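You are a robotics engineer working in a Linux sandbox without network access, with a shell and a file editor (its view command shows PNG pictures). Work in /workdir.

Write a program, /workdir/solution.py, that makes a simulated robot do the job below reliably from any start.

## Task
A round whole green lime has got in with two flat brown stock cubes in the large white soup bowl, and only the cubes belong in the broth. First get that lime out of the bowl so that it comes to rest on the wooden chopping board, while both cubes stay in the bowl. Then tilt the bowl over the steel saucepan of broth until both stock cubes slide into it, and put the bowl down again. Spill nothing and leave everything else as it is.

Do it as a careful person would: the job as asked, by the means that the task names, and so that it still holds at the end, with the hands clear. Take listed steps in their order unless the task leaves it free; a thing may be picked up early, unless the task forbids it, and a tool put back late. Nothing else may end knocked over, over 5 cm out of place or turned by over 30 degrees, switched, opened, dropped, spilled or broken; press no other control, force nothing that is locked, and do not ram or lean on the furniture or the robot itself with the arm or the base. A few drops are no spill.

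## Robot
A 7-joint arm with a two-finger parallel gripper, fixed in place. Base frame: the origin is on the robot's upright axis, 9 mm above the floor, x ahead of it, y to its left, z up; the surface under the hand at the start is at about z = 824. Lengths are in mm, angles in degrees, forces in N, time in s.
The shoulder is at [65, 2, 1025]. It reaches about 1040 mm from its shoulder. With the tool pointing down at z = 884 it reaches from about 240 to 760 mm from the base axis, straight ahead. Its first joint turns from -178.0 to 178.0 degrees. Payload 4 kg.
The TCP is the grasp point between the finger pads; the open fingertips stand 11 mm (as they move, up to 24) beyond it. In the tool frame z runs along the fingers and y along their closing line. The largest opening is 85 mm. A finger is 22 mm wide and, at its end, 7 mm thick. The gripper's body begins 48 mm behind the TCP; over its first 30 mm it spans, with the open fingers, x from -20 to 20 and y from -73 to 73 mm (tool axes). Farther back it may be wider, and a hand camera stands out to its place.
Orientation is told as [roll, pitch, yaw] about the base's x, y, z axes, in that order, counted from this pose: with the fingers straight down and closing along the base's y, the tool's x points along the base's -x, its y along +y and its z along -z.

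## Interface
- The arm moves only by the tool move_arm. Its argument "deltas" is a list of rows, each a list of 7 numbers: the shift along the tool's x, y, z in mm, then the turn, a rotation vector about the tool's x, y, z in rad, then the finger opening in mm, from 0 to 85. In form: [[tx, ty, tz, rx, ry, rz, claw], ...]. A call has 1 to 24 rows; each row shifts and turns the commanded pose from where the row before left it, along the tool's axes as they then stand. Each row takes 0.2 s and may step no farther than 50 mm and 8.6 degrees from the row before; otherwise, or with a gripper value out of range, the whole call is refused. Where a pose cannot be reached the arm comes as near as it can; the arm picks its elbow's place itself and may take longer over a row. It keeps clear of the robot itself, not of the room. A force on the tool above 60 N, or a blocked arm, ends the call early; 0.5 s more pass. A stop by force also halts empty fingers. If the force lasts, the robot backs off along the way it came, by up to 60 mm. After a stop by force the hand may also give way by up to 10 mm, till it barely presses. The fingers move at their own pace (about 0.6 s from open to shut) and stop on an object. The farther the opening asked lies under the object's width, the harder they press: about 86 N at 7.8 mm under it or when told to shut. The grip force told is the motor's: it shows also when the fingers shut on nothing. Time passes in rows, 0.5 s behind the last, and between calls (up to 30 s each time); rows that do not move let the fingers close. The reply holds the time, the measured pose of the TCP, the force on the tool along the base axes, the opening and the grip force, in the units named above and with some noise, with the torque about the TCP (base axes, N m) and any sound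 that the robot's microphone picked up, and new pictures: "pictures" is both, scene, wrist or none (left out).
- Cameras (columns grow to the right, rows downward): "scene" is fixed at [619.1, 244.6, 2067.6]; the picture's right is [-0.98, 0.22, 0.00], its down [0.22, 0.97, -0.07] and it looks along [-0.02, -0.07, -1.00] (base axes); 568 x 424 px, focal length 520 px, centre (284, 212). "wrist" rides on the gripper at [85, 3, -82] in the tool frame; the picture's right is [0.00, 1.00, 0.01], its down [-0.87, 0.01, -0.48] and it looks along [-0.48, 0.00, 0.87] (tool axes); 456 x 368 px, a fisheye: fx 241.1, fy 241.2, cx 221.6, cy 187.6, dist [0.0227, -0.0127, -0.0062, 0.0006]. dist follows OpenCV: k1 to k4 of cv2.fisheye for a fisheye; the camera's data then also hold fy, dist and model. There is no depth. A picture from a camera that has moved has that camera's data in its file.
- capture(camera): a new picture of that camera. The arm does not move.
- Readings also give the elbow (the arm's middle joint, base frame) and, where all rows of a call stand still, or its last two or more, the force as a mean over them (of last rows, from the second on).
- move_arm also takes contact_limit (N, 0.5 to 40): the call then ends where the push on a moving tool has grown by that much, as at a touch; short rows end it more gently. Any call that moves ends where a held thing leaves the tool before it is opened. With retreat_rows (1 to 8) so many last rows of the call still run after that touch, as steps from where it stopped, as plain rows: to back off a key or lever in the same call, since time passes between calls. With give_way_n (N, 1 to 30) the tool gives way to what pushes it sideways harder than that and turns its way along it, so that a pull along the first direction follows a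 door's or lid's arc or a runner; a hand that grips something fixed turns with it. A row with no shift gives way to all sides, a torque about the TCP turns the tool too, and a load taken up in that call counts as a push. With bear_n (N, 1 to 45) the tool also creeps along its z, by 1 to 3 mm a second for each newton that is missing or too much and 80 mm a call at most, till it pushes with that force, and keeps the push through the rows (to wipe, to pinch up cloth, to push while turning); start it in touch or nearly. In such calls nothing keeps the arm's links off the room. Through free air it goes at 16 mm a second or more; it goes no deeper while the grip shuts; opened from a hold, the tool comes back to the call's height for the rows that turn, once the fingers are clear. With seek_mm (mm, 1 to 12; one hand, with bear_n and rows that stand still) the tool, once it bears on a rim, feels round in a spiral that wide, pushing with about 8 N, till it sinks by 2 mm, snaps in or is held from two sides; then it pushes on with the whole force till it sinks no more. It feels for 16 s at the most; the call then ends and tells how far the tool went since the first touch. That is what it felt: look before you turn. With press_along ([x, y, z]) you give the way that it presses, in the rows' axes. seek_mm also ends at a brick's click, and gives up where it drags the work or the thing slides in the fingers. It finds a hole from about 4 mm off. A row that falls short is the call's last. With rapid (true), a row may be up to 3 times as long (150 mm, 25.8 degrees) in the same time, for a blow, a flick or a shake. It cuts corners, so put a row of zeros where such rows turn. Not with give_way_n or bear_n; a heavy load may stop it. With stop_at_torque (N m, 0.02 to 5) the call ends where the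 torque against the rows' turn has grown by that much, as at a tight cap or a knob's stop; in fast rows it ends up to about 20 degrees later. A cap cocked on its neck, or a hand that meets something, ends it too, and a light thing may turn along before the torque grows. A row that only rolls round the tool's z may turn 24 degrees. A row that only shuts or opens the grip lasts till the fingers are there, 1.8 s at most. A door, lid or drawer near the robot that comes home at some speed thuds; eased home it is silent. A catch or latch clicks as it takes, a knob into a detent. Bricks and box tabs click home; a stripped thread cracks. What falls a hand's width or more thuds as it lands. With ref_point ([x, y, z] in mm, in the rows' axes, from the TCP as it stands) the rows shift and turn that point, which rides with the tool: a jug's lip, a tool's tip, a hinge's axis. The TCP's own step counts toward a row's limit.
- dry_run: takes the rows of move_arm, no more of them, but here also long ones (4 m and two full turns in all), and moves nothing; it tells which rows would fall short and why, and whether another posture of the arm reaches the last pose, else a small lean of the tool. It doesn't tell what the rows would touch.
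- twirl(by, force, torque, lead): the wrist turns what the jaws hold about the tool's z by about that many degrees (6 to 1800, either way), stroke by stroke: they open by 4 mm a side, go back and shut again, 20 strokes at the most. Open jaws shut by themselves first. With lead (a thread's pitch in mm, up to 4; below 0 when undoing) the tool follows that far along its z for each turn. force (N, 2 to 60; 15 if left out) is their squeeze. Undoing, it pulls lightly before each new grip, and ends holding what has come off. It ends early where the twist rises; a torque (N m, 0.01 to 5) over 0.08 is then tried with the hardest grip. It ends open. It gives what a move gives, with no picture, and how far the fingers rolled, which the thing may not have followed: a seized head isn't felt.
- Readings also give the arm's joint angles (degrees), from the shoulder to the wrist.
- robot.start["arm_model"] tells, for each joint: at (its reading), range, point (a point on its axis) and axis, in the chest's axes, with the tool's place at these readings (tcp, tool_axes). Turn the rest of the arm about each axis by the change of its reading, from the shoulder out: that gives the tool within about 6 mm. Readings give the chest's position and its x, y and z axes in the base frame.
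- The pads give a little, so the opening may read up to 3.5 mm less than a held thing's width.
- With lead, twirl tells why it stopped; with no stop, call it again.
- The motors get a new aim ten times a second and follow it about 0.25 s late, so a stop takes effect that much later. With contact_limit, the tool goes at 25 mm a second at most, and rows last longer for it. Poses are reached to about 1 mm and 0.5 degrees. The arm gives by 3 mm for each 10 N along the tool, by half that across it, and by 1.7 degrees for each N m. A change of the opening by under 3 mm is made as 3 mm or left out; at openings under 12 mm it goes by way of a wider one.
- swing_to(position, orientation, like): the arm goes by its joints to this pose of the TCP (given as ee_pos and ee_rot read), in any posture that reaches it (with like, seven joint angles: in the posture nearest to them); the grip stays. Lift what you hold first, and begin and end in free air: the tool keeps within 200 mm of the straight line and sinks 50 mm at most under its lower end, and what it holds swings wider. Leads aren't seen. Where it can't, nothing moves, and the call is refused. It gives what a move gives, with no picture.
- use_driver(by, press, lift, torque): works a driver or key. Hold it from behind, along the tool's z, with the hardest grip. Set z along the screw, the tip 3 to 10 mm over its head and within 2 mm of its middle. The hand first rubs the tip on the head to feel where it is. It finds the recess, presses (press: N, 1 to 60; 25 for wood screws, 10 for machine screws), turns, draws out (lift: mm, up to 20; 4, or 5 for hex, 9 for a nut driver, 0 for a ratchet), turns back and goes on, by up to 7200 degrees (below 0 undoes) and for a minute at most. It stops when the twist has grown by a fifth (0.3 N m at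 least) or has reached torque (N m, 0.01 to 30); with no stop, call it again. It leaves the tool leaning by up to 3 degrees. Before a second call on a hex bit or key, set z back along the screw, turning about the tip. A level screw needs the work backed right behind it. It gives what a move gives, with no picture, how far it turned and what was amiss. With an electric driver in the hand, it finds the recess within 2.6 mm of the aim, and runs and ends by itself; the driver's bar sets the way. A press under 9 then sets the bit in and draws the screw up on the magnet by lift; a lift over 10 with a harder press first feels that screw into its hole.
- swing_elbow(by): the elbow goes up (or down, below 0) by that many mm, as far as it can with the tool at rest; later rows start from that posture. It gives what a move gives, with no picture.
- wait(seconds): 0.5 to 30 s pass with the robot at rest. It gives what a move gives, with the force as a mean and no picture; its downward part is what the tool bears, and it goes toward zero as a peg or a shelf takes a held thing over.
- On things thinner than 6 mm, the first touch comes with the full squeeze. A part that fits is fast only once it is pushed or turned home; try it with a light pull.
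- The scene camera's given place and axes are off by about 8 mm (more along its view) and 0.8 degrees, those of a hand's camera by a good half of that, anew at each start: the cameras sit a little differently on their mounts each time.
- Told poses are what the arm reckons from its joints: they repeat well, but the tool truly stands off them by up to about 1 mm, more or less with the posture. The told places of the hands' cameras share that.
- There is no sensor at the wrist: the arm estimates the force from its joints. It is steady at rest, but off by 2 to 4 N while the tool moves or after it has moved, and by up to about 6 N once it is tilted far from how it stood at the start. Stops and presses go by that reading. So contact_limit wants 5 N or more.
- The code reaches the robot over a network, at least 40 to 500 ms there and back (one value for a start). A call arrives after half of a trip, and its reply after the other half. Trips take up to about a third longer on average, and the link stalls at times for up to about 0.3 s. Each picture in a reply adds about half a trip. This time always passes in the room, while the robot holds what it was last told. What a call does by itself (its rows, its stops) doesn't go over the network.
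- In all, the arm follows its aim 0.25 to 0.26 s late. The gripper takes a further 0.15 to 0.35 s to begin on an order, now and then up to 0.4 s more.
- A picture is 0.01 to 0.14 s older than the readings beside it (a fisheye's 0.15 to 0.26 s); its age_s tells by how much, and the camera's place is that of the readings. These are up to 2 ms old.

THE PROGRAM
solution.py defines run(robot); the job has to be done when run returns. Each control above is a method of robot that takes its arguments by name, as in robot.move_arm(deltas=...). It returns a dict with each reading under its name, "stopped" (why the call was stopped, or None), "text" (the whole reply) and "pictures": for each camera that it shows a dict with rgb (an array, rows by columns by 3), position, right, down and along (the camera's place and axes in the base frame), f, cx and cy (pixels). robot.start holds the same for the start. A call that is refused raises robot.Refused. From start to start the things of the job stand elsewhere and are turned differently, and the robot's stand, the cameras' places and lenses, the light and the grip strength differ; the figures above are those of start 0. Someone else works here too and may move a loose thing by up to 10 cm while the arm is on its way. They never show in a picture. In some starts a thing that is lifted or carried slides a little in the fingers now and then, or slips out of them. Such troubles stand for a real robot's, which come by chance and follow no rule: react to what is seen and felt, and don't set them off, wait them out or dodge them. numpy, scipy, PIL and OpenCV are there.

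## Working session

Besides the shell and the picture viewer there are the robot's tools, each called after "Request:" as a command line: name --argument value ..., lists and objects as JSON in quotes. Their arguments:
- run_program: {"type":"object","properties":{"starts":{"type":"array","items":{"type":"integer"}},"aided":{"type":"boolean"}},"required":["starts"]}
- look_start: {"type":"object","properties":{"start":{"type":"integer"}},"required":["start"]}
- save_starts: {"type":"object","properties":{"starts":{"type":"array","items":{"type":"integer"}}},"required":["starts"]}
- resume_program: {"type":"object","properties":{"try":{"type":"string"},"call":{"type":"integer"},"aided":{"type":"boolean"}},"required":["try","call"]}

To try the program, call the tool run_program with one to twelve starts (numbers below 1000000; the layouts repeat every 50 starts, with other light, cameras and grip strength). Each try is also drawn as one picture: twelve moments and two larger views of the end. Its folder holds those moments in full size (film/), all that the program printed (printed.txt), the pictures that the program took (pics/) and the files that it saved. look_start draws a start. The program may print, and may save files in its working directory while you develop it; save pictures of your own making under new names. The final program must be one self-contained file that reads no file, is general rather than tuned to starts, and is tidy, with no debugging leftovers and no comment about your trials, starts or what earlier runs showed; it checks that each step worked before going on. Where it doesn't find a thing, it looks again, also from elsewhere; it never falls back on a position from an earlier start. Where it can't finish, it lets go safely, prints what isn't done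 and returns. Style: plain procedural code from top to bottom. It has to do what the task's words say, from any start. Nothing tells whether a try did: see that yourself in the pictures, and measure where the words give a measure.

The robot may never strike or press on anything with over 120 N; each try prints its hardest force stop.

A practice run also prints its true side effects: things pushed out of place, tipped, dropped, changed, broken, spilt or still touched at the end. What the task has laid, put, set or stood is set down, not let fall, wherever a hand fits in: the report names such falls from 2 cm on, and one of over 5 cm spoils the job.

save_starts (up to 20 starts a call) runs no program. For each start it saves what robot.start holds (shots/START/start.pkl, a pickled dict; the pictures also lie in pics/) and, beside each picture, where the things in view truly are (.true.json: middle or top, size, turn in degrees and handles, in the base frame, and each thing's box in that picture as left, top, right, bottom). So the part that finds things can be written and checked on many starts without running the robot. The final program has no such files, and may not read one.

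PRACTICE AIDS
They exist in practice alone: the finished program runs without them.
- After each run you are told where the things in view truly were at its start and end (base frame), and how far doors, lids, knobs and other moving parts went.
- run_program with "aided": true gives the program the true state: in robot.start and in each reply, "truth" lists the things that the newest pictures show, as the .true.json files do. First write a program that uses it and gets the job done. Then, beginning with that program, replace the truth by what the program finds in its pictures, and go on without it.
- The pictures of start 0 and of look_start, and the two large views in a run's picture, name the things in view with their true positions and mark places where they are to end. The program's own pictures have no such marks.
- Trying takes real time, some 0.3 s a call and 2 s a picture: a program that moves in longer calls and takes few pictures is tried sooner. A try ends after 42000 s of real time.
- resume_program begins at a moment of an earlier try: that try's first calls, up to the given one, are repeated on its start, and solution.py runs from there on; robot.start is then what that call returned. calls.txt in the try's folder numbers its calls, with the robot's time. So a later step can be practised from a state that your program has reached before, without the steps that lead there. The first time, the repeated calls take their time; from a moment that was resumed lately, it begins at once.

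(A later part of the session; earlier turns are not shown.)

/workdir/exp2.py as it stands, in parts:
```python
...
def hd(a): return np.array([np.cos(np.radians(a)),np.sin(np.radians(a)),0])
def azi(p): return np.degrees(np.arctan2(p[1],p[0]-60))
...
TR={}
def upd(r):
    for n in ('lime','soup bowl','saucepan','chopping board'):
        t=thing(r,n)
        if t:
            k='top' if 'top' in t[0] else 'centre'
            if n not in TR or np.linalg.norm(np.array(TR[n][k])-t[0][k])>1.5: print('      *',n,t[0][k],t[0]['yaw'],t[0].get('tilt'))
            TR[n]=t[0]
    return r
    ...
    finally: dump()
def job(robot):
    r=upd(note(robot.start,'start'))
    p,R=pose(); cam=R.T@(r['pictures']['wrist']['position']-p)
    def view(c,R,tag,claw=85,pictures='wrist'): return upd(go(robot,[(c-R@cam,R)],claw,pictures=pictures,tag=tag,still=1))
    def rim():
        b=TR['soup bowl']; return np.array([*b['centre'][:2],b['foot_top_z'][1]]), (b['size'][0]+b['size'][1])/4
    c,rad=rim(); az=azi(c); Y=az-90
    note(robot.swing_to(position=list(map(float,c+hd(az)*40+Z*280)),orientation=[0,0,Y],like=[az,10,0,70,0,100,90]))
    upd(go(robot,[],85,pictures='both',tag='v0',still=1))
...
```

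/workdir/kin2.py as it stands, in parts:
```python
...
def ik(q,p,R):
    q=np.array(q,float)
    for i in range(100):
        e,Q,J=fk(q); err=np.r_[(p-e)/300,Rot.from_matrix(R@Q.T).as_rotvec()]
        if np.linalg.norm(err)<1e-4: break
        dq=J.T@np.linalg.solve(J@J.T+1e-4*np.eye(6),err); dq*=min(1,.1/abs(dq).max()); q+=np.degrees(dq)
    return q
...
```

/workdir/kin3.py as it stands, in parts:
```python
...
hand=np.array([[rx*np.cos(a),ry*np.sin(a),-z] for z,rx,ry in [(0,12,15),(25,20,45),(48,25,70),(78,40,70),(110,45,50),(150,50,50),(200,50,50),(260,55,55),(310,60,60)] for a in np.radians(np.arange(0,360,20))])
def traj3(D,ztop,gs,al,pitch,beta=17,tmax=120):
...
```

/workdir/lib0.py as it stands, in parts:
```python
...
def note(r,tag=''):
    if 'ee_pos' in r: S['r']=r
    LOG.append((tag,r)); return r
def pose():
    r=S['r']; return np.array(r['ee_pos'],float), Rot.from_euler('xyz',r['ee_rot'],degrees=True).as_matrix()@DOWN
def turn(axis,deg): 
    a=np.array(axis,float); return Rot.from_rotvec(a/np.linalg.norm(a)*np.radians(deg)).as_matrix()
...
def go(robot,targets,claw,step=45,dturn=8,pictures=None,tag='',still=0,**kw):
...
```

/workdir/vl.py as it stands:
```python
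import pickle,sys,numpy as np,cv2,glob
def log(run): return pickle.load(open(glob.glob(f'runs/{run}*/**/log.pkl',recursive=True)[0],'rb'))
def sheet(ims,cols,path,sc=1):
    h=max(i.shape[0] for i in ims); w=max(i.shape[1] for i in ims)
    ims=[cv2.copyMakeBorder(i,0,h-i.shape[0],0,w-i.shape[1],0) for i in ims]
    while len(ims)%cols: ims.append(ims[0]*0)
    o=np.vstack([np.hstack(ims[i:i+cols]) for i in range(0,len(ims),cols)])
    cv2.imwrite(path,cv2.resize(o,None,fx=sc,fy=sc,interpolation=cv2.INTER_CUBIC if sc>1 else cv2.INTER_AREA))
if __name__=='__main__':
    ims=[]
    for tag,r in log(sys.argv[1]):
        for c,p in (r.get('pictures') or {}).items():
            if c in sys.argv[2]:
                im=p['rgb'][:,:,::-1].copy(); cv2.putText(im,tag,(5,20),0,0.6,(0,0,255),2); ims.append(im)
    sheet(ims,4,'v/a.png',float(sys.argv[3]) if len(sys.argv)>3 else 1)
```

Request:
run_program --starts '[4]' --aided true

```text
start 4: the program ran to its end; ended at 87 s after 38 calls; force stops 0; side effects: none; picture: runs/003_start4/film.png
truly, at the start (base frame, mm): lime middle [427.0, 117.0, 905.0], turned -91.0 degrees; chopping board top [711.0, 39.0, 887.0], turned -77.0 degrees; soup bowl middle [427.0, 139.0, 899.0], turned -91.0 degrees; saucepan middle [592.0, 507.0, 922.0], turned 140.0 degrees; stock cube middle [445.0, 143.0, 879.0], turned -91.0 degrees; stock cube middle [410.0, 144.0, 879.0], turned -89.0 degrees; spring onion middle [582.0, 84.0, 895.0], turned -77.0 degrees; spring onion middle [623.0, 75.0, 895.0], turned -77.0 degrees
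truly, at the end (base frame, mm): lime middle [670.0, -113.0, 912.0], turned -80.0 degrees; chopping board top [711.0, 39.0, 887.0], turned -77.0 degrees; soup bowl middle [433.0, 117.0, 899.0], turned -105.0 degrees; saucepan middle [592.0, 507.0, 922.0], turned 140.0 degrees; spring onion middle [582.0, 84.0, 895.0], turned -77.0 degrees; spring onion middle [623.0, 75.0, 895.0], turned -77.0 degrees; teaspoon middle [623.0, 184.0, 894.0], turned 4.0 degrees; ginger piece middle [683.0, 123.0, 898.0], turned -77.0 degrees; spring onion leaf middle [667.0, -19.0, 891.0], turned to 0.0 degrees (shut -70.0, open 70.0); spring onion leaf middle [673.0, -11.0, 890.0], turned to 0.0 degrees (shut -70.0, open 70.0); spring onion leaf middle [706.0, 8.0, 891.0], turned to -0.0 degrees (shut -70.0, open 70.0); four zone key middle [340.0, 404.0, 871.0], slid to -0.0 (shut 0.0, open 1.0); spring onion leaf middle [695.0, -26.0, 895.0], turned to -0.0 degrees (shut -70.0, open 70.0); oak chopping board middle [711.0, 39.0, 877.0], turned -77.0 degrees; spring onion leaf middle [701.0, -19.0, 890.0], turned to -0.0 degrees (shut -70.0, open 70.0); small sauce bowl middle [749.0, 159.0, 905.0], turned -77.0 degrees
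truly, parts that move: spring onion leaf turns from -70 (shut) to 70 (open) degrees: 0 at the start, 0 to 0 on the way, 0 at the end; spring onion leaf turns from -70 (shut) to 70 (open) degrees: 0 at the start, 0 to 0 on the way, 0 at the end; spring onion leaf turns from -70 (shut) to 70 (open) degrees: 0 at the start, 0 to 0 on the way, -0 at the end; spring onion leaf turns from -70 (shut) to 70 (open) degrees: -0.1 at the start, -0.1 to -0 on the way, -0 at the end; four zone key slides from 0 (shut) to 1 (open) mm: -0 at the start, -0 to -0 on the way, -0 at the end; three zone key slides from 0 (shut) to 1 (open) mm: -0 at the start, -0 to -0 on the way, -0 at the end; spring onion leaf turns from -70 (shut) to 70 (open) degrees: -0 at the start, -0 to -0 on the way, -0 at the end; spring onion leaf turns from -70 (shut) to 70 (open) degrees: -0 at the start, -0 to -0 on the way, -0 at the end
 93]  
pre 46.3 err [-0.4 -0.2 -0. ] F [2.6, 0.6, -0.1] w 30.4 0.1 [ 46   0  -4 126  33  53  38]  
dn 49.1 err [ 0.2  0.  -0.6] F [1.6, -0.8, 0.8] w 30.4 0.2 [ 48   7   4 131  39  41  34]  
grip 50.7 err  F [1.2, -0.6, 2.4] w 10.4 96.8 [ 48   7   4 131  38  42  35]  
      * soup bowl [432.0, 133.0, 899.0] -96.0 1
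lift 52.8 err [ 0.3 -0.4  0. ] F [0.9, -0.1, -6.4] w 10.4 97.0 [ 48   3   3 128  35  48  39]  
      * soup bowl [433.0, 132.0, 930.0] -97.0 2
near 56.9 err [-0.6  1.3 -0.2] F [0.7, 1.7, -7.0] w 10.4 96.8 [48 22  3 68 22 77 76]  
      * soup bowl [582.0, 343.0, 1104.0] -80.0 2
over 59.9 err [0.8 0.3 1.1] F [0.9, 0.4, -5.7] w 10.4 96.4 [52 36  0 59 24 71 76]  
      * soup bowl [592.0, 483.0, 1026.0] -71.0 2
t60 63.3 err [-0.1 -1.2 -0.4] F [1.1, 0.3, -5.9] w 10.4 96.7 [ 17  49 -21  43 -22  82  80]  
      cubes [array([-49.,  61.,  36.]), array([-72.,  47.,  41.])] [59]
t80 65.0 err [-0.2  0.3 -0.3] F [1.4, -0.2, -5.5] w 10.0 96.2 [  6  52 -27  54 -38  74  87]  
      cubes [array([-33.,  57.,  41.]), array([-57.,  45.,  46.])] [75]
t90 66.4 err [ 0.1  0.6 -0.2] F [0.9, -1.7, -5.5] w 10.0 96.5 [  0  54 -31  61 -46  70  92]  
      cubes [array([ 29., -44., -85.]), array([-10., -64., -90.])] [85]
t100 67.8 err [-0.3  0.   0.1] F [0.4, -0.9, -6.4] w 10.0 97.1 [ -5  57 -36  67 -53  67  99]  
      cubes [array([ 29., -44., -85.]), array([-10., -64., -90.])] [94]
t110 69.1 err [ 0.5 -0.3  0.4] F [1.4, 1.3, -5.5] w 9.5 96.8 [-10  62 -41  74 -61  64 108]  
      cubes [array([ 29., -44., -85.]), array([-10., -64., -90.])] [100]
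t120 70.5 err [ 0.6  0.4 -0.4] F [2.3, 1.4, -5.3] w 9.5 96.7 [-14  68 -46  79 -67  62 117]  
      cubes [array([ 29., -44., -85.]), array([-10., -64., -90.])] [110]
back 75.5 err [-1.  -0.9 -0.6] F [0.4, -0.1, -5.2] w 4.8 94.1 [52 36 -1 60 23 70 76]  
home 80.0 err [-1.2 -0.1 -0.2] F [0.7, -0.4, -5.1] w 4.8 94.5 [ 49   4   4 130  36  44  37]  
      * soup bowl [433.0, 120.0, 908.0] -102.0 19
touch 81.3 err [-1.2  0.7 22.7] F [1.3, 0.5, -3.3] w 4.8 94.7 [ 49   5   4 130  38  44  35] stopped in row 4: the force on the tool changed by as much as was asked; the commanded pose now lies on the row's line, as far along as the tool got 
open 83.4 err  F [1.2, -0.4, 0.1] w 29.9 0.0 [ 49   5   4 130  37  44  36]  
out 85.0 err [-1.   0.6  0.1] F [1.0, -0.6, -2.1] w 29.9 0.2 [ 51  -1   1 124  31  57  39]  
end 86.8 err [ 1.2 -0.  -0.6] F [0.5, 0.1, 1.2] w 85.2 0.0 [32 11 16 82 -3 87 95]  
      * soup bowl [433.0, 117.0, 899.0] -105.0 0
```

```bash
cd /workdir; head -n 36 runs/003_start4/printed.txt | cut -c1-170; python3 - <<'E'
from vl import *
ims=[]
for tag,r in log('003'):
    p=(r.get('pictures') or {}).get('wrist')
    if p and tag not in('start','open','b1','b2','t100','v0','board2','touch','open2'):
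        im=p['rgb'][:,:,::-1].copy(); cv2.putText(im,tag,(5,24),0,0.9,(0,0,255),2); ims.append(im)
sheet(ims,5,'v/a.png',.72)
E
```

```text
      * lime [427.0, 117.0, 905.0] -91.0 14
      * soup bowl [427.0, 139.0, 899.0] -91.0 0
      * saucepan [592.0, 507.0, 922.0] 140.0 0
      * chopping board [711.0, 39.0, 887.0] -77.0 None
v0 5.3 err  F [1.0, -0.7, 2.2] w 85.2 0.0 [ 25  18   7  54  -2 108  92]  
v1 8.3 err [ 0.2  0.6 -0.3] F [1.3, 1.5, -0.3] w 85.2 0.0 [ 45   4   2 105  22  77 -18]  
v2 10.3 err [-0.6 -0.5  0.7] F [1.0, -0.1, -1.3] w 85.2 0.2 [ 16   8  23 100 -21  87  42]  
v3 13.3 err [ 0.   0.7 -1. ] F [1.8, -0.9, 0.2] w 85.2 0.1 [27 14  9 99 -2 68 94]  
pre 14.7 err [ 0.5 -0.4  0.1] F [0.0, -0.9, 0.2] w 62.1 0.0 [ 27  14  12 103  -4  63  76]  
dn 17.7 err [-0.6 -0.6  0.4] F [0.4, 0.2, 1.5] w 62.4 0.0 [ 26  19  12 110  -5  52  76]  
grip 19.1 err  F [0.6, 0.5, 1.9] w 47.6 6.6 [ 26  19  12 110  -5  52  76]  
lift 20.9 err [-0.1  0.3  0. ] F [0.3, -0.7, -2.1] w 47.6 6.8 [26 12 11 96 -2 73 74]  
      * lime [427.0, 118.0, 1020.0] -91.0 15
board 23.8 err [ 1.5  1.1 -0.4] F [-0.2, -2.4, -0.9] w 47.6 6.4 [ -8  49  14  25 -11 107 116]  
      * lime [669.0, -109.0, 1062.0] -77.0 15
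board2 25.4 err [-0.1 -0.6 -0.7] F [0.6, -0.7, -0.9] w 47.6 7.0 [ -5  47  14  53 -11  80 120]  
      * lime [668.0, -111.0, 932.0] -77.0 15
touch 28.4 err [ 1.3 -0.6 12.7] F [0.4, 0.1, -0.4] w 47.3 4.9 [ -5  48  14  56 -11  77 120] stopped in row 12: the force on the tool changed by as much as was asked; the 
      * lime [669.0, -111.0, 914.0] -78.0 16
open 30.0 err  F [1.0, -0.8, 0.3] w 56.8 0.1 [ -4  48  14  56 -10  77 120]  
      * lime [670.0, -113.0, 912.0] -80.0 21
open2 31.5 err  F [1.0, -0.8, 0.2] w 70.7 0.0 [ -4  48  14  56 -10  77 120]  
away 33.7 err [ 0.2 -0.6 -0.2] F [0.9, 0.0, -0.2] w 70.7 0.0 [ -6  47  13  42 -10  93 118]  
up 34.9 err [ 0.3  0.7 -0.4] F [1.7, -0.7, -0.4] w 85.2 0.1 [ -6  38  13  36  -8 106 117]  
p1 38.2 err [ 2.2 -1.1 -0.8] F [1.8, -0.8, -0.9] w 85.2 0.0 [ 27  21   5  64  -8  71 104]  
p2 39.9 err [-0.5  0.7 -0. ] F [0.4, -0.4, -0.6] w 85.2 0.0 [37 40  4 44 -4 71 92]  
b1 43.1 err [-0.2  1.3  1.8] F [0.5, -0.7, 0.5] w 85.2 0.1 [27 11  9 82 -2 88 93]  
b2 44.5 err [-0.6  0.3 -0.1] F [2.3, -0.9, 0.3] w 85.2 0.0 [26 13  8 97 -2 70 93]  
pre 46.3 err [-0.4 -0.2 -0. ] F [2.6, 0.6, -0.1] w 30.4 0.1 [ 46   0  -4 126  33  53  38]  
dn 49.1 err [ 0.2  0.  -0.6] F [1.6, -0.8, 0.8] w 30.4 0.2 [ 48   7   4 131  39  41  34]  
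grip 50.7 err  F [1.2, -0.6, 2.4] w 10.4 96.8 [ 48   7   4 131  38  42  35]  
      * soup bowl [432.0, 133.0, 899.0] -96.0 1
lift 52.8 err [ 0.3 -0.4  0. ] F [0.9, -0.1, -6.4] w 10.4 97.0 [ 48   3   3 128  35  48  39]  
      * soup bowl [433.0, 132.0, 930.0] -97.0 2
near 56.9 err [-0.6  1.3 -0.2] F [0.7, 1.7, -7.0] w 10.4 96.8 [48 22  3 68 22 77 76]  
      * soup bowl [582.0, 343.0, 1104.0] -80.0 2
```

View /workdir/v/a.png

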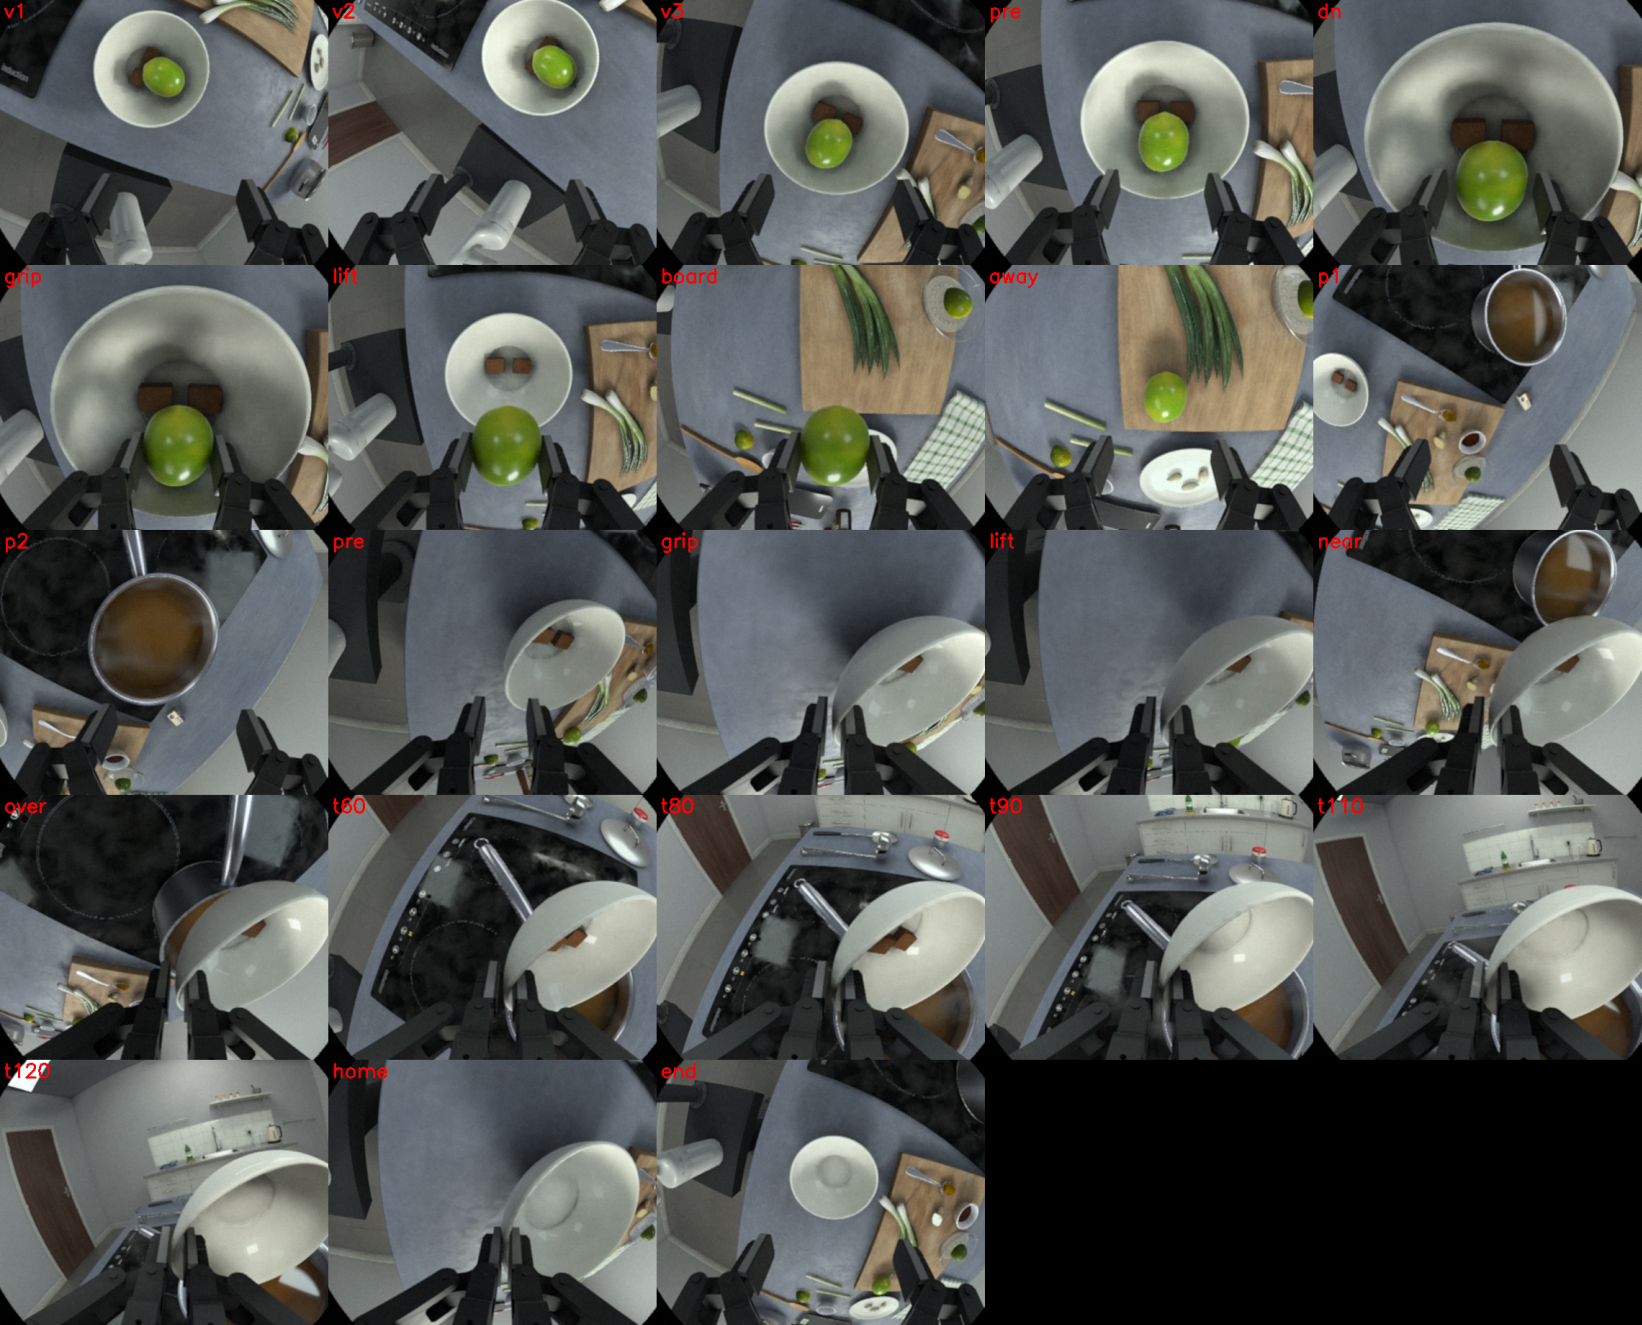

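```bash
cd /workdir; tail -3 runs/003_start4/calls.txt | cut -c1-200; python3 - <<'E'
s=open('exp2.py').read()
open('head.py','w').write(s[:s.index('def job(robot)')])
E
cat > exp3.py <<'E'
import io,contextlib
def q(*a,**k):
    with contextlib.redirect_stdout(io.StringIO()): return upd(go(*a,**k))
def job(robot):
    r=note(robot.start,'start')
    q(robot,[],30,pictures='wrist',still=1)
    c0,rad=rim()
    for beta,pitch,depth,daz,al in CFG:
        c,rad=rim(); az=azi(c)+daz
        be=np.radians(beta); g=hd(180); z=-(np.cos(be)*Z+np.sin(be)*g); x=-np.cross(Z,g); RG=np.c_[x,np.cross(z,x),z]@turn([0,1,0],-pitch)
        PG=g*(rad-2)+z*depth/2-RG[:,2]*(24-depth/2)
        def tool(c,B): return c+B@PG,B@RG
        B0=turn(Z,az); p,R=tool(c,B0)
        q(robot,[(p-z*55,R)],30)
        q(robot,[(p,R)],30,step=10,contact_limit=7)
        r=q(robot,[],0,still=2)
        def rep(r,cc,B):
            b=TR['soup bowl']; e=np.array(b['centre'])-(cc-B[:,2]*b['size'][2]/2)
            return '%s t%d w%.1f F%.1f|'%(np.round(B.T@e).astype(int),b['tilt'],r['width'],r['contact_force'][2])
        out=['w%.1f g%d'%(r['width'],r['grip_force'])]
        hi=c0+Z*170+hd(az)*120
        out.append(rep(q(robot,[tool(c+Z*100,B0),tool(hi,B0)],0,step=25,pictures='wrist',still=2),hi,B0))
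        u=B0@hd(-al); B=turn(np.cross(Z,u),100)@B0
        out.append(rep(q(robot,[tool(hi,turn(np.cross(Z,u),t)@B0) for t in range(5,101,5)],0,pictures='wrist',still=2),hi,B))
        out.append(rep(q(robot,[],0,pictures='wrist',still=20),hi,B))
        out.append(rep(q(robot,[tool(hi,turn(np.cross(Z,u),t)@B0) for t in range(95,-1,-5)],0,pictures='wrist',still=2),hi,B0))
        q(robot,[tool(c0+Z*100,B0),tool(c0+Z*25,B0)],0,step=25)
        q(robot,[tool(c0-Z*10,B0)],0,step=4,contact_limit=7)
        q(robot,[],30,still=2)
        p,R=pose(); q(robot,[(p-z*70,R)],30,step=15,pictures='wrist')
        print((beta,pitch,depth,daz,al),*out)
CFG=[(17,0,24,0,80),(17,0,33,0,80),(15,0,16,0,80),(17,0,24,20,80),(17,0,33,20,80),(17,0,24,-15,80),(17,0,33,-15,80),(17,0,24,0,45),(17,0,33,0,45),(17,20,30,0,80),(17,20,24,0,80)]
E
cat lib0.py head.py exp3.py > solution.py; python3 -c "import solution"
```

```text
36 83.4 s move_arm
37 85.0 s move_arm
38 86.8 s move_arm
```

Request:
resume_program --try "003_start4" --call 38 --aided true

```text
start 4: the program crashed; ended at 89 s after 1 calls; force stops 0; side effects: none; picture: runs/004_start4/film.png
truly, at the start (base frame, mm): lime middle [427.0, 117.0, 905.0], turned -91.0 degrees; chopping board top [711.0, 39.0, 887.0], turned -77.0 degrees; soup bowl middle [427.0, 139.0, 899.0], turned -91.0 degrees; saucepan middle [592.0, 507.0, 922.0], turned 140.0 degrees; stock cube middle [445.0, 143.0, 879.0], turned -91.0 degrees; stock cube middle [410.0, 144.0, 879.0], turned -89.0 degrees; spring onion middle [582.0, 84.0, 895.0], turned -77.0 degrees; spring onion middle [623.0, 75.0, 895.0], turned -77.0 degrees
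truly, at the end (base frame, mm): lime middle [670.0, -113.0, 912.0], turned -80.0 degrees; chopping board top [711.0, 39.0, 887.0], turned -77.0 degrees; soup bowl middle [433.0, 117.0, 899.0], turned -105.0 degrees; saucepan middle [592.0, 507.0, 922.0], turned 140.0 degrees; spring onion middle [582.0, 84.0, 895.0], turned -77.0 degrees; spring onion middle [623.0, 75.0, 895.0], turned -77.0 degrees; teaspoon middle [623.0, 184.0, 894.0], turned 4.0 degrees; ginger piece middle [683.0, 123.0, 898.0], turned -77.0 degrees; spring onion leaf middle [667.0, -19.0, 891.0], turned to 0.0 degrees (shut -70.0, open 70.0); spring onion leaf middle [673.0, -11.0, 890.0], turned to 0.0 degrees (shut -70.0, open 70.0); spring onion leaf middle [706.0, 8.0, 891.0], turned to -0.0 degrees (shut -70.0, open 70.0); four zone key middle [340.0, 404.0, 871.0], slid to -0.0 (shut 0.0, open 1.0); spring onion leaf middle [695.0, -26.0, 895.0], turned to -0.0 degrees (shut -70.0, open 70.0); oak chopping board middle [711.0, 39.0, 877.0], turned -77.0 degrees; spring onion leaf middle [701.0, -19.0, 890.0], turned to -0.0 degrees (shut -70.0, open 70.0); small sauce bowl middle [749.0, 159.0, 905.0], turned -77.0 degrees
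truly, parts that move: spring onion leaf turns from -70 (shut) to 70 (open) degrees: 0 at the start, 0 to 0 on the way, 0 at the end; spring onion leaf turns from -70 (shut) to 70 (open) degrees: 0 at the start, 0 to 0 on the way, 0 at the end; spring onion leaf turns from -70 (shut) to 70 (open) degrees: 0 at the start, 0 to 0 on the way, -0 at the end; spring onion leaf turns from -70 (shut) to 70 (open) degrees: -0.1 at the start, -0.1 to -0 on the way, -0 at the end; top utensil unit drawer slides from 0 (shut) to 456 (open) mm: 0 at the start, 0 to 0 on the way, 0 at the end; four zone key slides from 0 (shut) to 1 (open) mm: -0 at the start, -0 to -0 on the way, -0 at the end; three zone key slides from 0 (shut) to 1 (open) mm: -0 at the start, -0 to -0 on the way, -0 at the end; spring onion leaf turns from -70 (shut) to 70 (open) degrees: -0 at the start, -0 to -0 on the way, -0 at the end
Traceback (most recent call last):
  File "solution.py", line 54, in run
    try: job(robot)
         ~~~^^^^^^^
  File "solution.py", line 62, in job
    c0,rad=rim()
           ^^^
NameError: name 'rim' is not defined
```

```bash
cd /workdir; cat >> head.py <<'E'
def rim():
    b=TR['soup bowl']; return np.array([*b['centre'][:2],b['foot_top_z'][1]]), (b['size'][0]+b['size'][1])/4
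E
cat lib0.py head.py exp3.py > solution.py
```

```text
(no output)
```

Request:
resume_program --try "003_start4" --call 38 --aided true

```text
start 4: the program ran to its end; ended at 422 s after 124 calls; force stops 0; side effects: none; picture: runs/005_start4/film.png
truly, at the start (base frame, mm): lime middle [427.0, 117.0, 905.0], turned -91.0 degrees; chopping board top [711.0, 39.0, 887.0], turned -77.0 degrees; soup bowl middle [427.0, 139.0, 899.0], turned -91.0 degrees; saucepan middle [592.0, 507.0, 922.0], turned 140.0 degrees; stock cube middle [445.0, 143.0, 879.0], turned -91.0 degrees; stock cube middle [410.0, 144.0, 879.0], turned -89.0 degrees; spring onion middle [582.0, 84.0, 895.0], turned -77.0 degrees; spring onion middle [623.0, 75.0, 895.0], turned -77.0 degrees
truly, at the end (base frame, mm): lime middle [670.0, -113.0, 912.0], turned -80.0 degrees; chopping board top [711.0, 39.0, 887.0], turned -77.0 degrees; soup bowl middle [433.0, 116.0, 899.0], turned -134.0 degrees; saucepan middle [592.0, 507.0, 922.0], turned 140.0 degrees; spring onion middle [582.0, 84.0, 895.0], turned -77.0 degrees; spring onion middle [623.0, 75.0, 895.0], turned -77.0 degrees; teaspoon middle [623.0, 184.0, 894.0], turned 4.0 degrees; four zone key middle [340.0, 404.0, 871.0], slid to -0.0 (shut 0.0, open 1.0); ginger piece middle [683.0, 123.0, 898.0], turned -77.0 degrees; spring onion leaf middle [667.0, -19.0, 891.0], turned to 0.0 degrees (shut -70.0, open 70.0); spring onion leaf middle [673.0, -11.0, 890.0], turned to 0.0 degrees (shut -70.0, open 70.0); three zone key middle [341.0, 447.0, 871.0], slid to -0.0 (shut 0.0, open 1.0); lemongrass stalk middle [536.0, -202.0, 871.0], turned -6.0 degrees; spring onion leaf middle [695.0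, -26.0, 895.0], turned to -0.0 degrees (shut -70.0, open 70.0); spring onion leaf middle [706.0, 8.0, 891.0], turned to -0.0 degrees (shut -70.0, open 70.0); spring onion leaf middle [701.0, -19.0, 890.0], turned to -0.0 degrees (shut -70.0, open 70.0)
truly, parts that move: spring onion leaf turns from -70 (shut) to 70 (open) degrees: 0 at the start, 0 to 0 on the way, 0 at the end; spring onion leaf turns from -70 (shut) to 70 (open) degrees: 0 at the start, 0 to 0 on the way, 0 at the end; spring onion leaf turns from -70 (shut) to 70 (open) degrees: -0 at the start, -0 to -0 on the way, -0 at the end; four zone key slides from 0 (shut) to 1 (open) mm: -0 at the start, -0 to -0 on the way, -0 at the end; spring onion leaf turns from -70 (shut) to 70 (open) degrees: -0 at the start, -0 to -0 on the way, -0 at the end; spring onion leaf turns from -70 (shut) to 70 (open) degrees: -0 at the start, -0 to -0 on the way, -0 at the end; three zone key slides from 0 (shut) to 1 (open) mm: -0 at the start, -0 to -0 on the way, -0 at the end; spring onion leaf turns from -70 (shut) to 70 (open) degrees: -0 at the start, -0 to -0 on the way, -0 at the end
(17, 0, 24, 0, 80) w11.6 g96 [ 2 -2 -2] t2 w11.6 F-6.5| [3 0 0] t100 w11.6 F-6.0| [3 0 0] t100 w11.6 F-5.9| [ 2 -2  0] t1 w11.6 F-6.5|
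(17, 0, 33, 0, 80) w11.2 g97 [ 3 -1 -4] t2 w11.2 F-5.3| [ 3 -1 -1] t101 w11.2 F-6.6| [ 3 -1 -1] t101 w11.2 F-6.6| [ 1 -1 -2] t2 w11.2 F-4.8|
(15, 0, 16, 0, 80) w4.4 g94 [-2 -1 -8] t4 w4.4 F-6.8| [-2 -9  1] t88 w4.4 F-5.4| [-2 -9  1] t89 w4.4 F-5.3| [ -5 -10  -2] t12 w4.4 F-4.5|
(17, 0, 24, 20, 80) w10.0 g96 [2 1 0] t1 w10.0 F-6.0| [  2 -21  -4] t75 w4.1 F-6.5| [  2 -21  -4] t75 w4.1 F-6.2| [  2 -22  -4] t26 w4.1 F-6.5|
(17, 0, 33, 20, 80) w11.6 g97 [ 2  0 -4] t2 w11.6 F-6.9| [ 3  1 -1] t101 w11.6 F-7.3| [ 3  1 -2] t101 w11.6 F-7.2| [ 0 -1 -2] t2 w11.6 F-7.1|
(17, 0, 24, -15, 80) w10.4 g96 [ 1 -2 -6] t2 w3.2 F-7.3| [ 0  0 -7] t101 w3.2 F-6.4| [ 0  0 -7] t101 w3.2 F-6.4| [ 1  1 -5] t2 w3.2 F-6.2|
(17, 0, 33, -15, 80) w10.0 g97 [ 3 -1 -6] t3 w10.0 F-4.9| [ 3 -2 -2] t100 w10.0 F-6.2| [ 3 -2 -2] t100 w10.0 F-6.1| [ 0  0 -2] t2 w10.0 F-4.9|
(17, 0, 24, 0, 45) w11.2 g96 [ 1 -1 -2] t2 w11.2 F-6.7| [ 16 -16  12] t57 w11.2 F-5.7| [ 17 -16  11] t57 w11.2 F-6.0| [-18  19  14] t58 w11.2 F-6.4|
(17, 0, 33, 0, 45) w10.9 g96 [ 3 -1 -5] t3 w10.9 F-7.5| [ 21 -20  15] t47 w10.9 F-6.2| [ 22 -20  15] t47 w10.9 F-6.3| [-13  14   2] t37 w10.9 F-6.0|
(17, 20, 30, 0, 80) w10.4 g97 [ 1 -3  5] t4 w10.4 F-5.3| [ 4 -9  5] t83 w10.4 F-4.7| [  5 -10   6] t83 w10.4 F-4.5| [-2 29 26] t83 w10.4 F-4.6|
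(17, 20, 24, 0, 80) w10.0 g96 [ 1 -3  6] t4 w10.0 F-7.1| [  4 -11   8] t80 w10.0 F-7.2| [  4 -12   7] t80 w10.0 F-7.2| [-3 27 24] t81 w10.0 F-7.0|
```

```bash
cd /workdir; python3 - <<'E'
from vl import *
print([(r['stopped'][:150],r['joint angles']) for t,r in log('005') if r['stopped'] and 'force' not in r['stopped']][:2])
from kin3 import *
for D,gs,al,pitch in ((760,(0,20,35),60,0),(760,(0,25,40),55,0),(760,(0,15,28),70,0),(800,(-5,15,28),70,0),(560,(0,15,28),70,0),(560,(0,20,35),60,0)):
    print(D,gs,al,pitch)
    tr=traj3(D,975,gs,al,pitch,tmax=105)
    W=np.array([p-309.5*R[:,2]-[60,0,1025] for t,p,R in tr]); d=np.linalg.norm(W,axis=1)
    t,p,R=tr[-1]; H=p+hand@R.T-[D+60,0,975]; rr=np.hypot(H[:,0],H[:,1])
    print('  ',np.round(d[::3]),'rim%d low%d'%(np.hypot(rr-92,H[:,2]).min(),H[:,2].min()))
    q=[0,30,0,70,0,80,90]; Q=[]
    for t,p,R in tr: q=ik(q,p,R); Q.append(q)
    print('  ',np.round(np.min(Q,0)),np.round(np.max(Q,0)))
E
sed -i 's/^CFG=.*/CFG=[(17,0,d,a,70) for d in (28,37) for a in (-12,-4,4,12)]+[(21,0,33,0,70),(13,0,33,0,70)]/; s/hi=c0+Z\*170+hd(az)\*120/hi=c0+Z*170+hd(az)*200/' exp3.py; cat lib0.py head.py exp3.py > solution.py
```

```text
[]
760 (0, 20, 35) 60 0
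   [644. 684. 708. 717. 715. 708. 696. 680.] rim51 low14
   [-37.  35. -34.  25. -62.  70.  69.] [ 7. 73.  0. 58.  2. 98. 83.]
760 (0, 25, 40) 55 0
   [638. 686. 715. 726. 722. 716. 704. 688.] rim54 low25
   [-37.  34. -34.  17. -61.  69.  61.] [  7.  73.   0.  60.   2. 103.  83.]
760 (0, 15, 28) 70 0
   [655. 680. 692. 692. 684. 673. 660. 645.] rim43 low-9
   [-41.  37. -36.  39. -66.  72.  81.] [ 8. 71.  1. 57.  2. 86. 96.]
800 (-5, 15, 28) 70 0
   [683. 715. 730. 731. 721. 710. 697. 681.] rim43 low-9
   [-38.  43. -42.   9. -59.  76.  74.] [  5.  77.  -1.  44.   1. 101.  89.]
560 (0, 15, 28) 70 0
   [494. 516. 524. 521. 511. 500. 489. 476.] rim43 low-9
   [-43.   9.  -8.  90. -76.  57.  76.] [ 10.  50.  -1. 101.   5. 101. 126.]
560 (0, 20, 35) 60 0
   [484. 520. 541. 546. 542. 534. 524. 510.] rim51 low14
   [-41.   8.  -6.  85. -74.  57.  77.] [  9.  50.   1.  99.   4. 104. 110.]
```

Request:
resume_program --try "003_start4" --call 38 --aided true

```text
start 4: the program ran to its end; ended at 423 s after 111 calls; force stops 0; side effects: none; picture: runs/006_start4/film.png
truly, at the start (base frame, mm): lime middle [427.0, 117.0, 905.0], turned -91.0 degrees; chopping board top [711.0, 39.0, 887.0], turned -77.0 degrees; soup bowl middle [427.0, 139.0, 899.0], turned -91.0 degrees; saucepan middle [592.0, 507.0, 922.0], turned 140.0 degrees; stock cube middle [445.0, 143.0, 879.0], turned -91.0 degrees; stock cube middle [410.0, 144.0, 879.0], turned -89.0 degrees; spring onion middle [582.0, 84.0, 895.0], turned -77.0 degrees; spring onion middle [623.0, 75.0, 895.0], turned -77.0 degrees
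truly, at the end (base frame, mm): lime middle [670.0, -113.0, 912.0], turned -80.0 degrees; chopping board top [711.0, 39.0, 887.0], turned -77.0 degrees; soup bowl middle [434.0, 117.0, 899.0], turned -111.0 degrees; saucepan middle [592.0, 507.0, 922.0], turned 140.0 degrees; spring onion middle [582.0, 84.0, 895.0], turned -77.0 degrees; spring onion middle [623.0, 75.0, 895.0], turned -77.0 degrees; teaspoon middle [623.0, 184.0, 894.0], turned 4.0 degrees; four zone key middle [340.0, 404.0, 871.0], slid to -0.0 (shut 0.0, open 1.0); ginger piece middle [683.0, 123.0, 898.0], turned -77.0 degrees; spring onion leaf middle [667.0, -19.0, 891.0], turned to 0.0 degrees (shut -70.0, open 70.0); spring onion leaf middle [673.0, -11.0, 890.0], turned to 0.0 degrees (shut -70.0, open 70.0); lemongrass stalk middle [536.0, -202.0, 871.0], turned -6.0 degrees; three zone key middle [341.0, 447.0, 871.0], slid to -0.0 (shut 0.0, open 1.0); spring onion leaf middle [695.0, -26.0, 895.0], turned to -0.0 degrees (shut -70.0, open 70.0); spring onion leaf middle [706.0, 8.0, 891.0], turned to -0.0 degrees (shut -70.0, open 70.0); spring onion leaf middle [701.0, -19.0, 890.0], turned to -0.0 degrees (shut -70.0, open 70.0)
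truly, parts that move: spring onion leaf turns from -70 (shut) to 70 (open) degrees: 0 at the start, 0 to 0 on the way, 0 at the end; spring onion leaf turns from -70 (shut) to 70 (open) degrees: 0 at the start, 0 to 0 on the way, 0 at the end; spring onion leaf turns from -70 (shut) to 70 (open) degrees: -0 at the start, -0 to -0 on the way, -0 at the end; four zone key slides from 0 (shut) to 1 (open) mm: -0 at the start, -0 to -0 on the way, -0 at the end; spring onion leaf turns from -70 (shut) to 70 (open) degrees: -0 at the start, -0 to -0 on the way, -0 at the end; spring onion leaf turns from -70 (shut) to 70 (open) degrees: -0 at the start, -0 to -0 on the way, -0 at the end; three zone key slides from 0 (shut) to 1 (open) mm: -0 at the start, -0 to -0 on the way, -0 at the end; spring onion leaf turns from -70 (shut) to 70 (open) degrees: -0 at the start, -0 to -0 on the way, -0 at the end
(17, 0, 28, -12, 70) w10.4 g97 [ 3  0 -8] t3 w10.4 F-5.3| [ 2  1 -1] t100 w10.4 F-8.0| [2 1 0] t101 w10.4 F-8.0| [1 1 0] t2 w10.4 F-7.1|
(17, 0, 28, -4, 70) w11.6 g96 [ 2  0 -2] t2 w11.6 F-6.7| [1 0 0] t100 w11.6 F-6.0| [1 0 0] t100 w11.6 F-5.9| [2 1 0] t2 w11.6 F-5.9|
(17, 0, 28, 4, 70) w10.9 g96 [ 3 -1 -4] t2 w10.9 F-4.5| [ 3 -2  0] t100 w10.9 F-7.4| [ 3 -2  0] t100 w10.9 F-7.4| [ 0 -1 -2] t2 w10.9 F-7.5|
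(17, 0, 28, 12, 70) w11.2 g96 [ 3  0 -4] t2 w11.2 F-6.3| [ 2  0 -1] t100 w11.2 F-5.9| [ 2  0 -1] t100 w11.2 F-5.5| [ 1  0 -2] t2 w11.2 F-4.5|
(17, 0, 37, -12, 70) w11.2 g97 [  3   0 -14] t5 w10.9 F-5.4| [ 3  0 -3] t100 w10.9 F-6.4| [ 3 -1 -2] t100 w10.9 F-6.3| [ 1 -1 -2] t4 w10.9 F-6.3|
(17, 0, 37, -4, 70) w12.1 g96 [  4   0 -12] t5 w12.1 F-6.8| [ 3 -1 -3] t101 w12.1 F-6.4| [ 3 -1 -3] t101 w12.1 F-5.4| [ 0 -1 -2] t3 w12.1 F-4.5|
(17, 0, 37, 4, 70) w11.2 g96 [  1  -2 -16] t6 w10.9 F-6.9| [ 2 -1 -3] t101 w11.2 F-4.1| [ 2 -1 -3] t101 w11.2 F-4.4| [-1 -2 -4] t4 w10.9 F-7.2|
(17, 0, 37, 12, 70) w12.1 g97 [  2   1 -12] t4 w12.1 F-6.1| [ 2  0 -3] t100 w12.1 F-5.5| [ 2  0 -3] t100 w12.1 F-6.6| [ 1  0 -4] t3 w12.1 F-7.7|
(21, 0, 33, 0, 70) w11.2 g96 [ 3 -1  8] t3 w11.2 F-5.4| [ 5 -2  3] t99 w11.2 F-6.7| [ 5 -2  3] t99 w11.2 F-6.7| [ 5 -3  4] t2 w11.2 F-4.3|
(13, 0, 33, 0, 70) w10.9 g97 [  2  -2 -18] t8 w10.4 F-5.3| [-1 -2 -7] t103 w10.4 F-7.4| [ 0 -2 -6] t102 w10.4 F-7.4| [-1 -1 -6] t6 w10.4 F-4.6|
```

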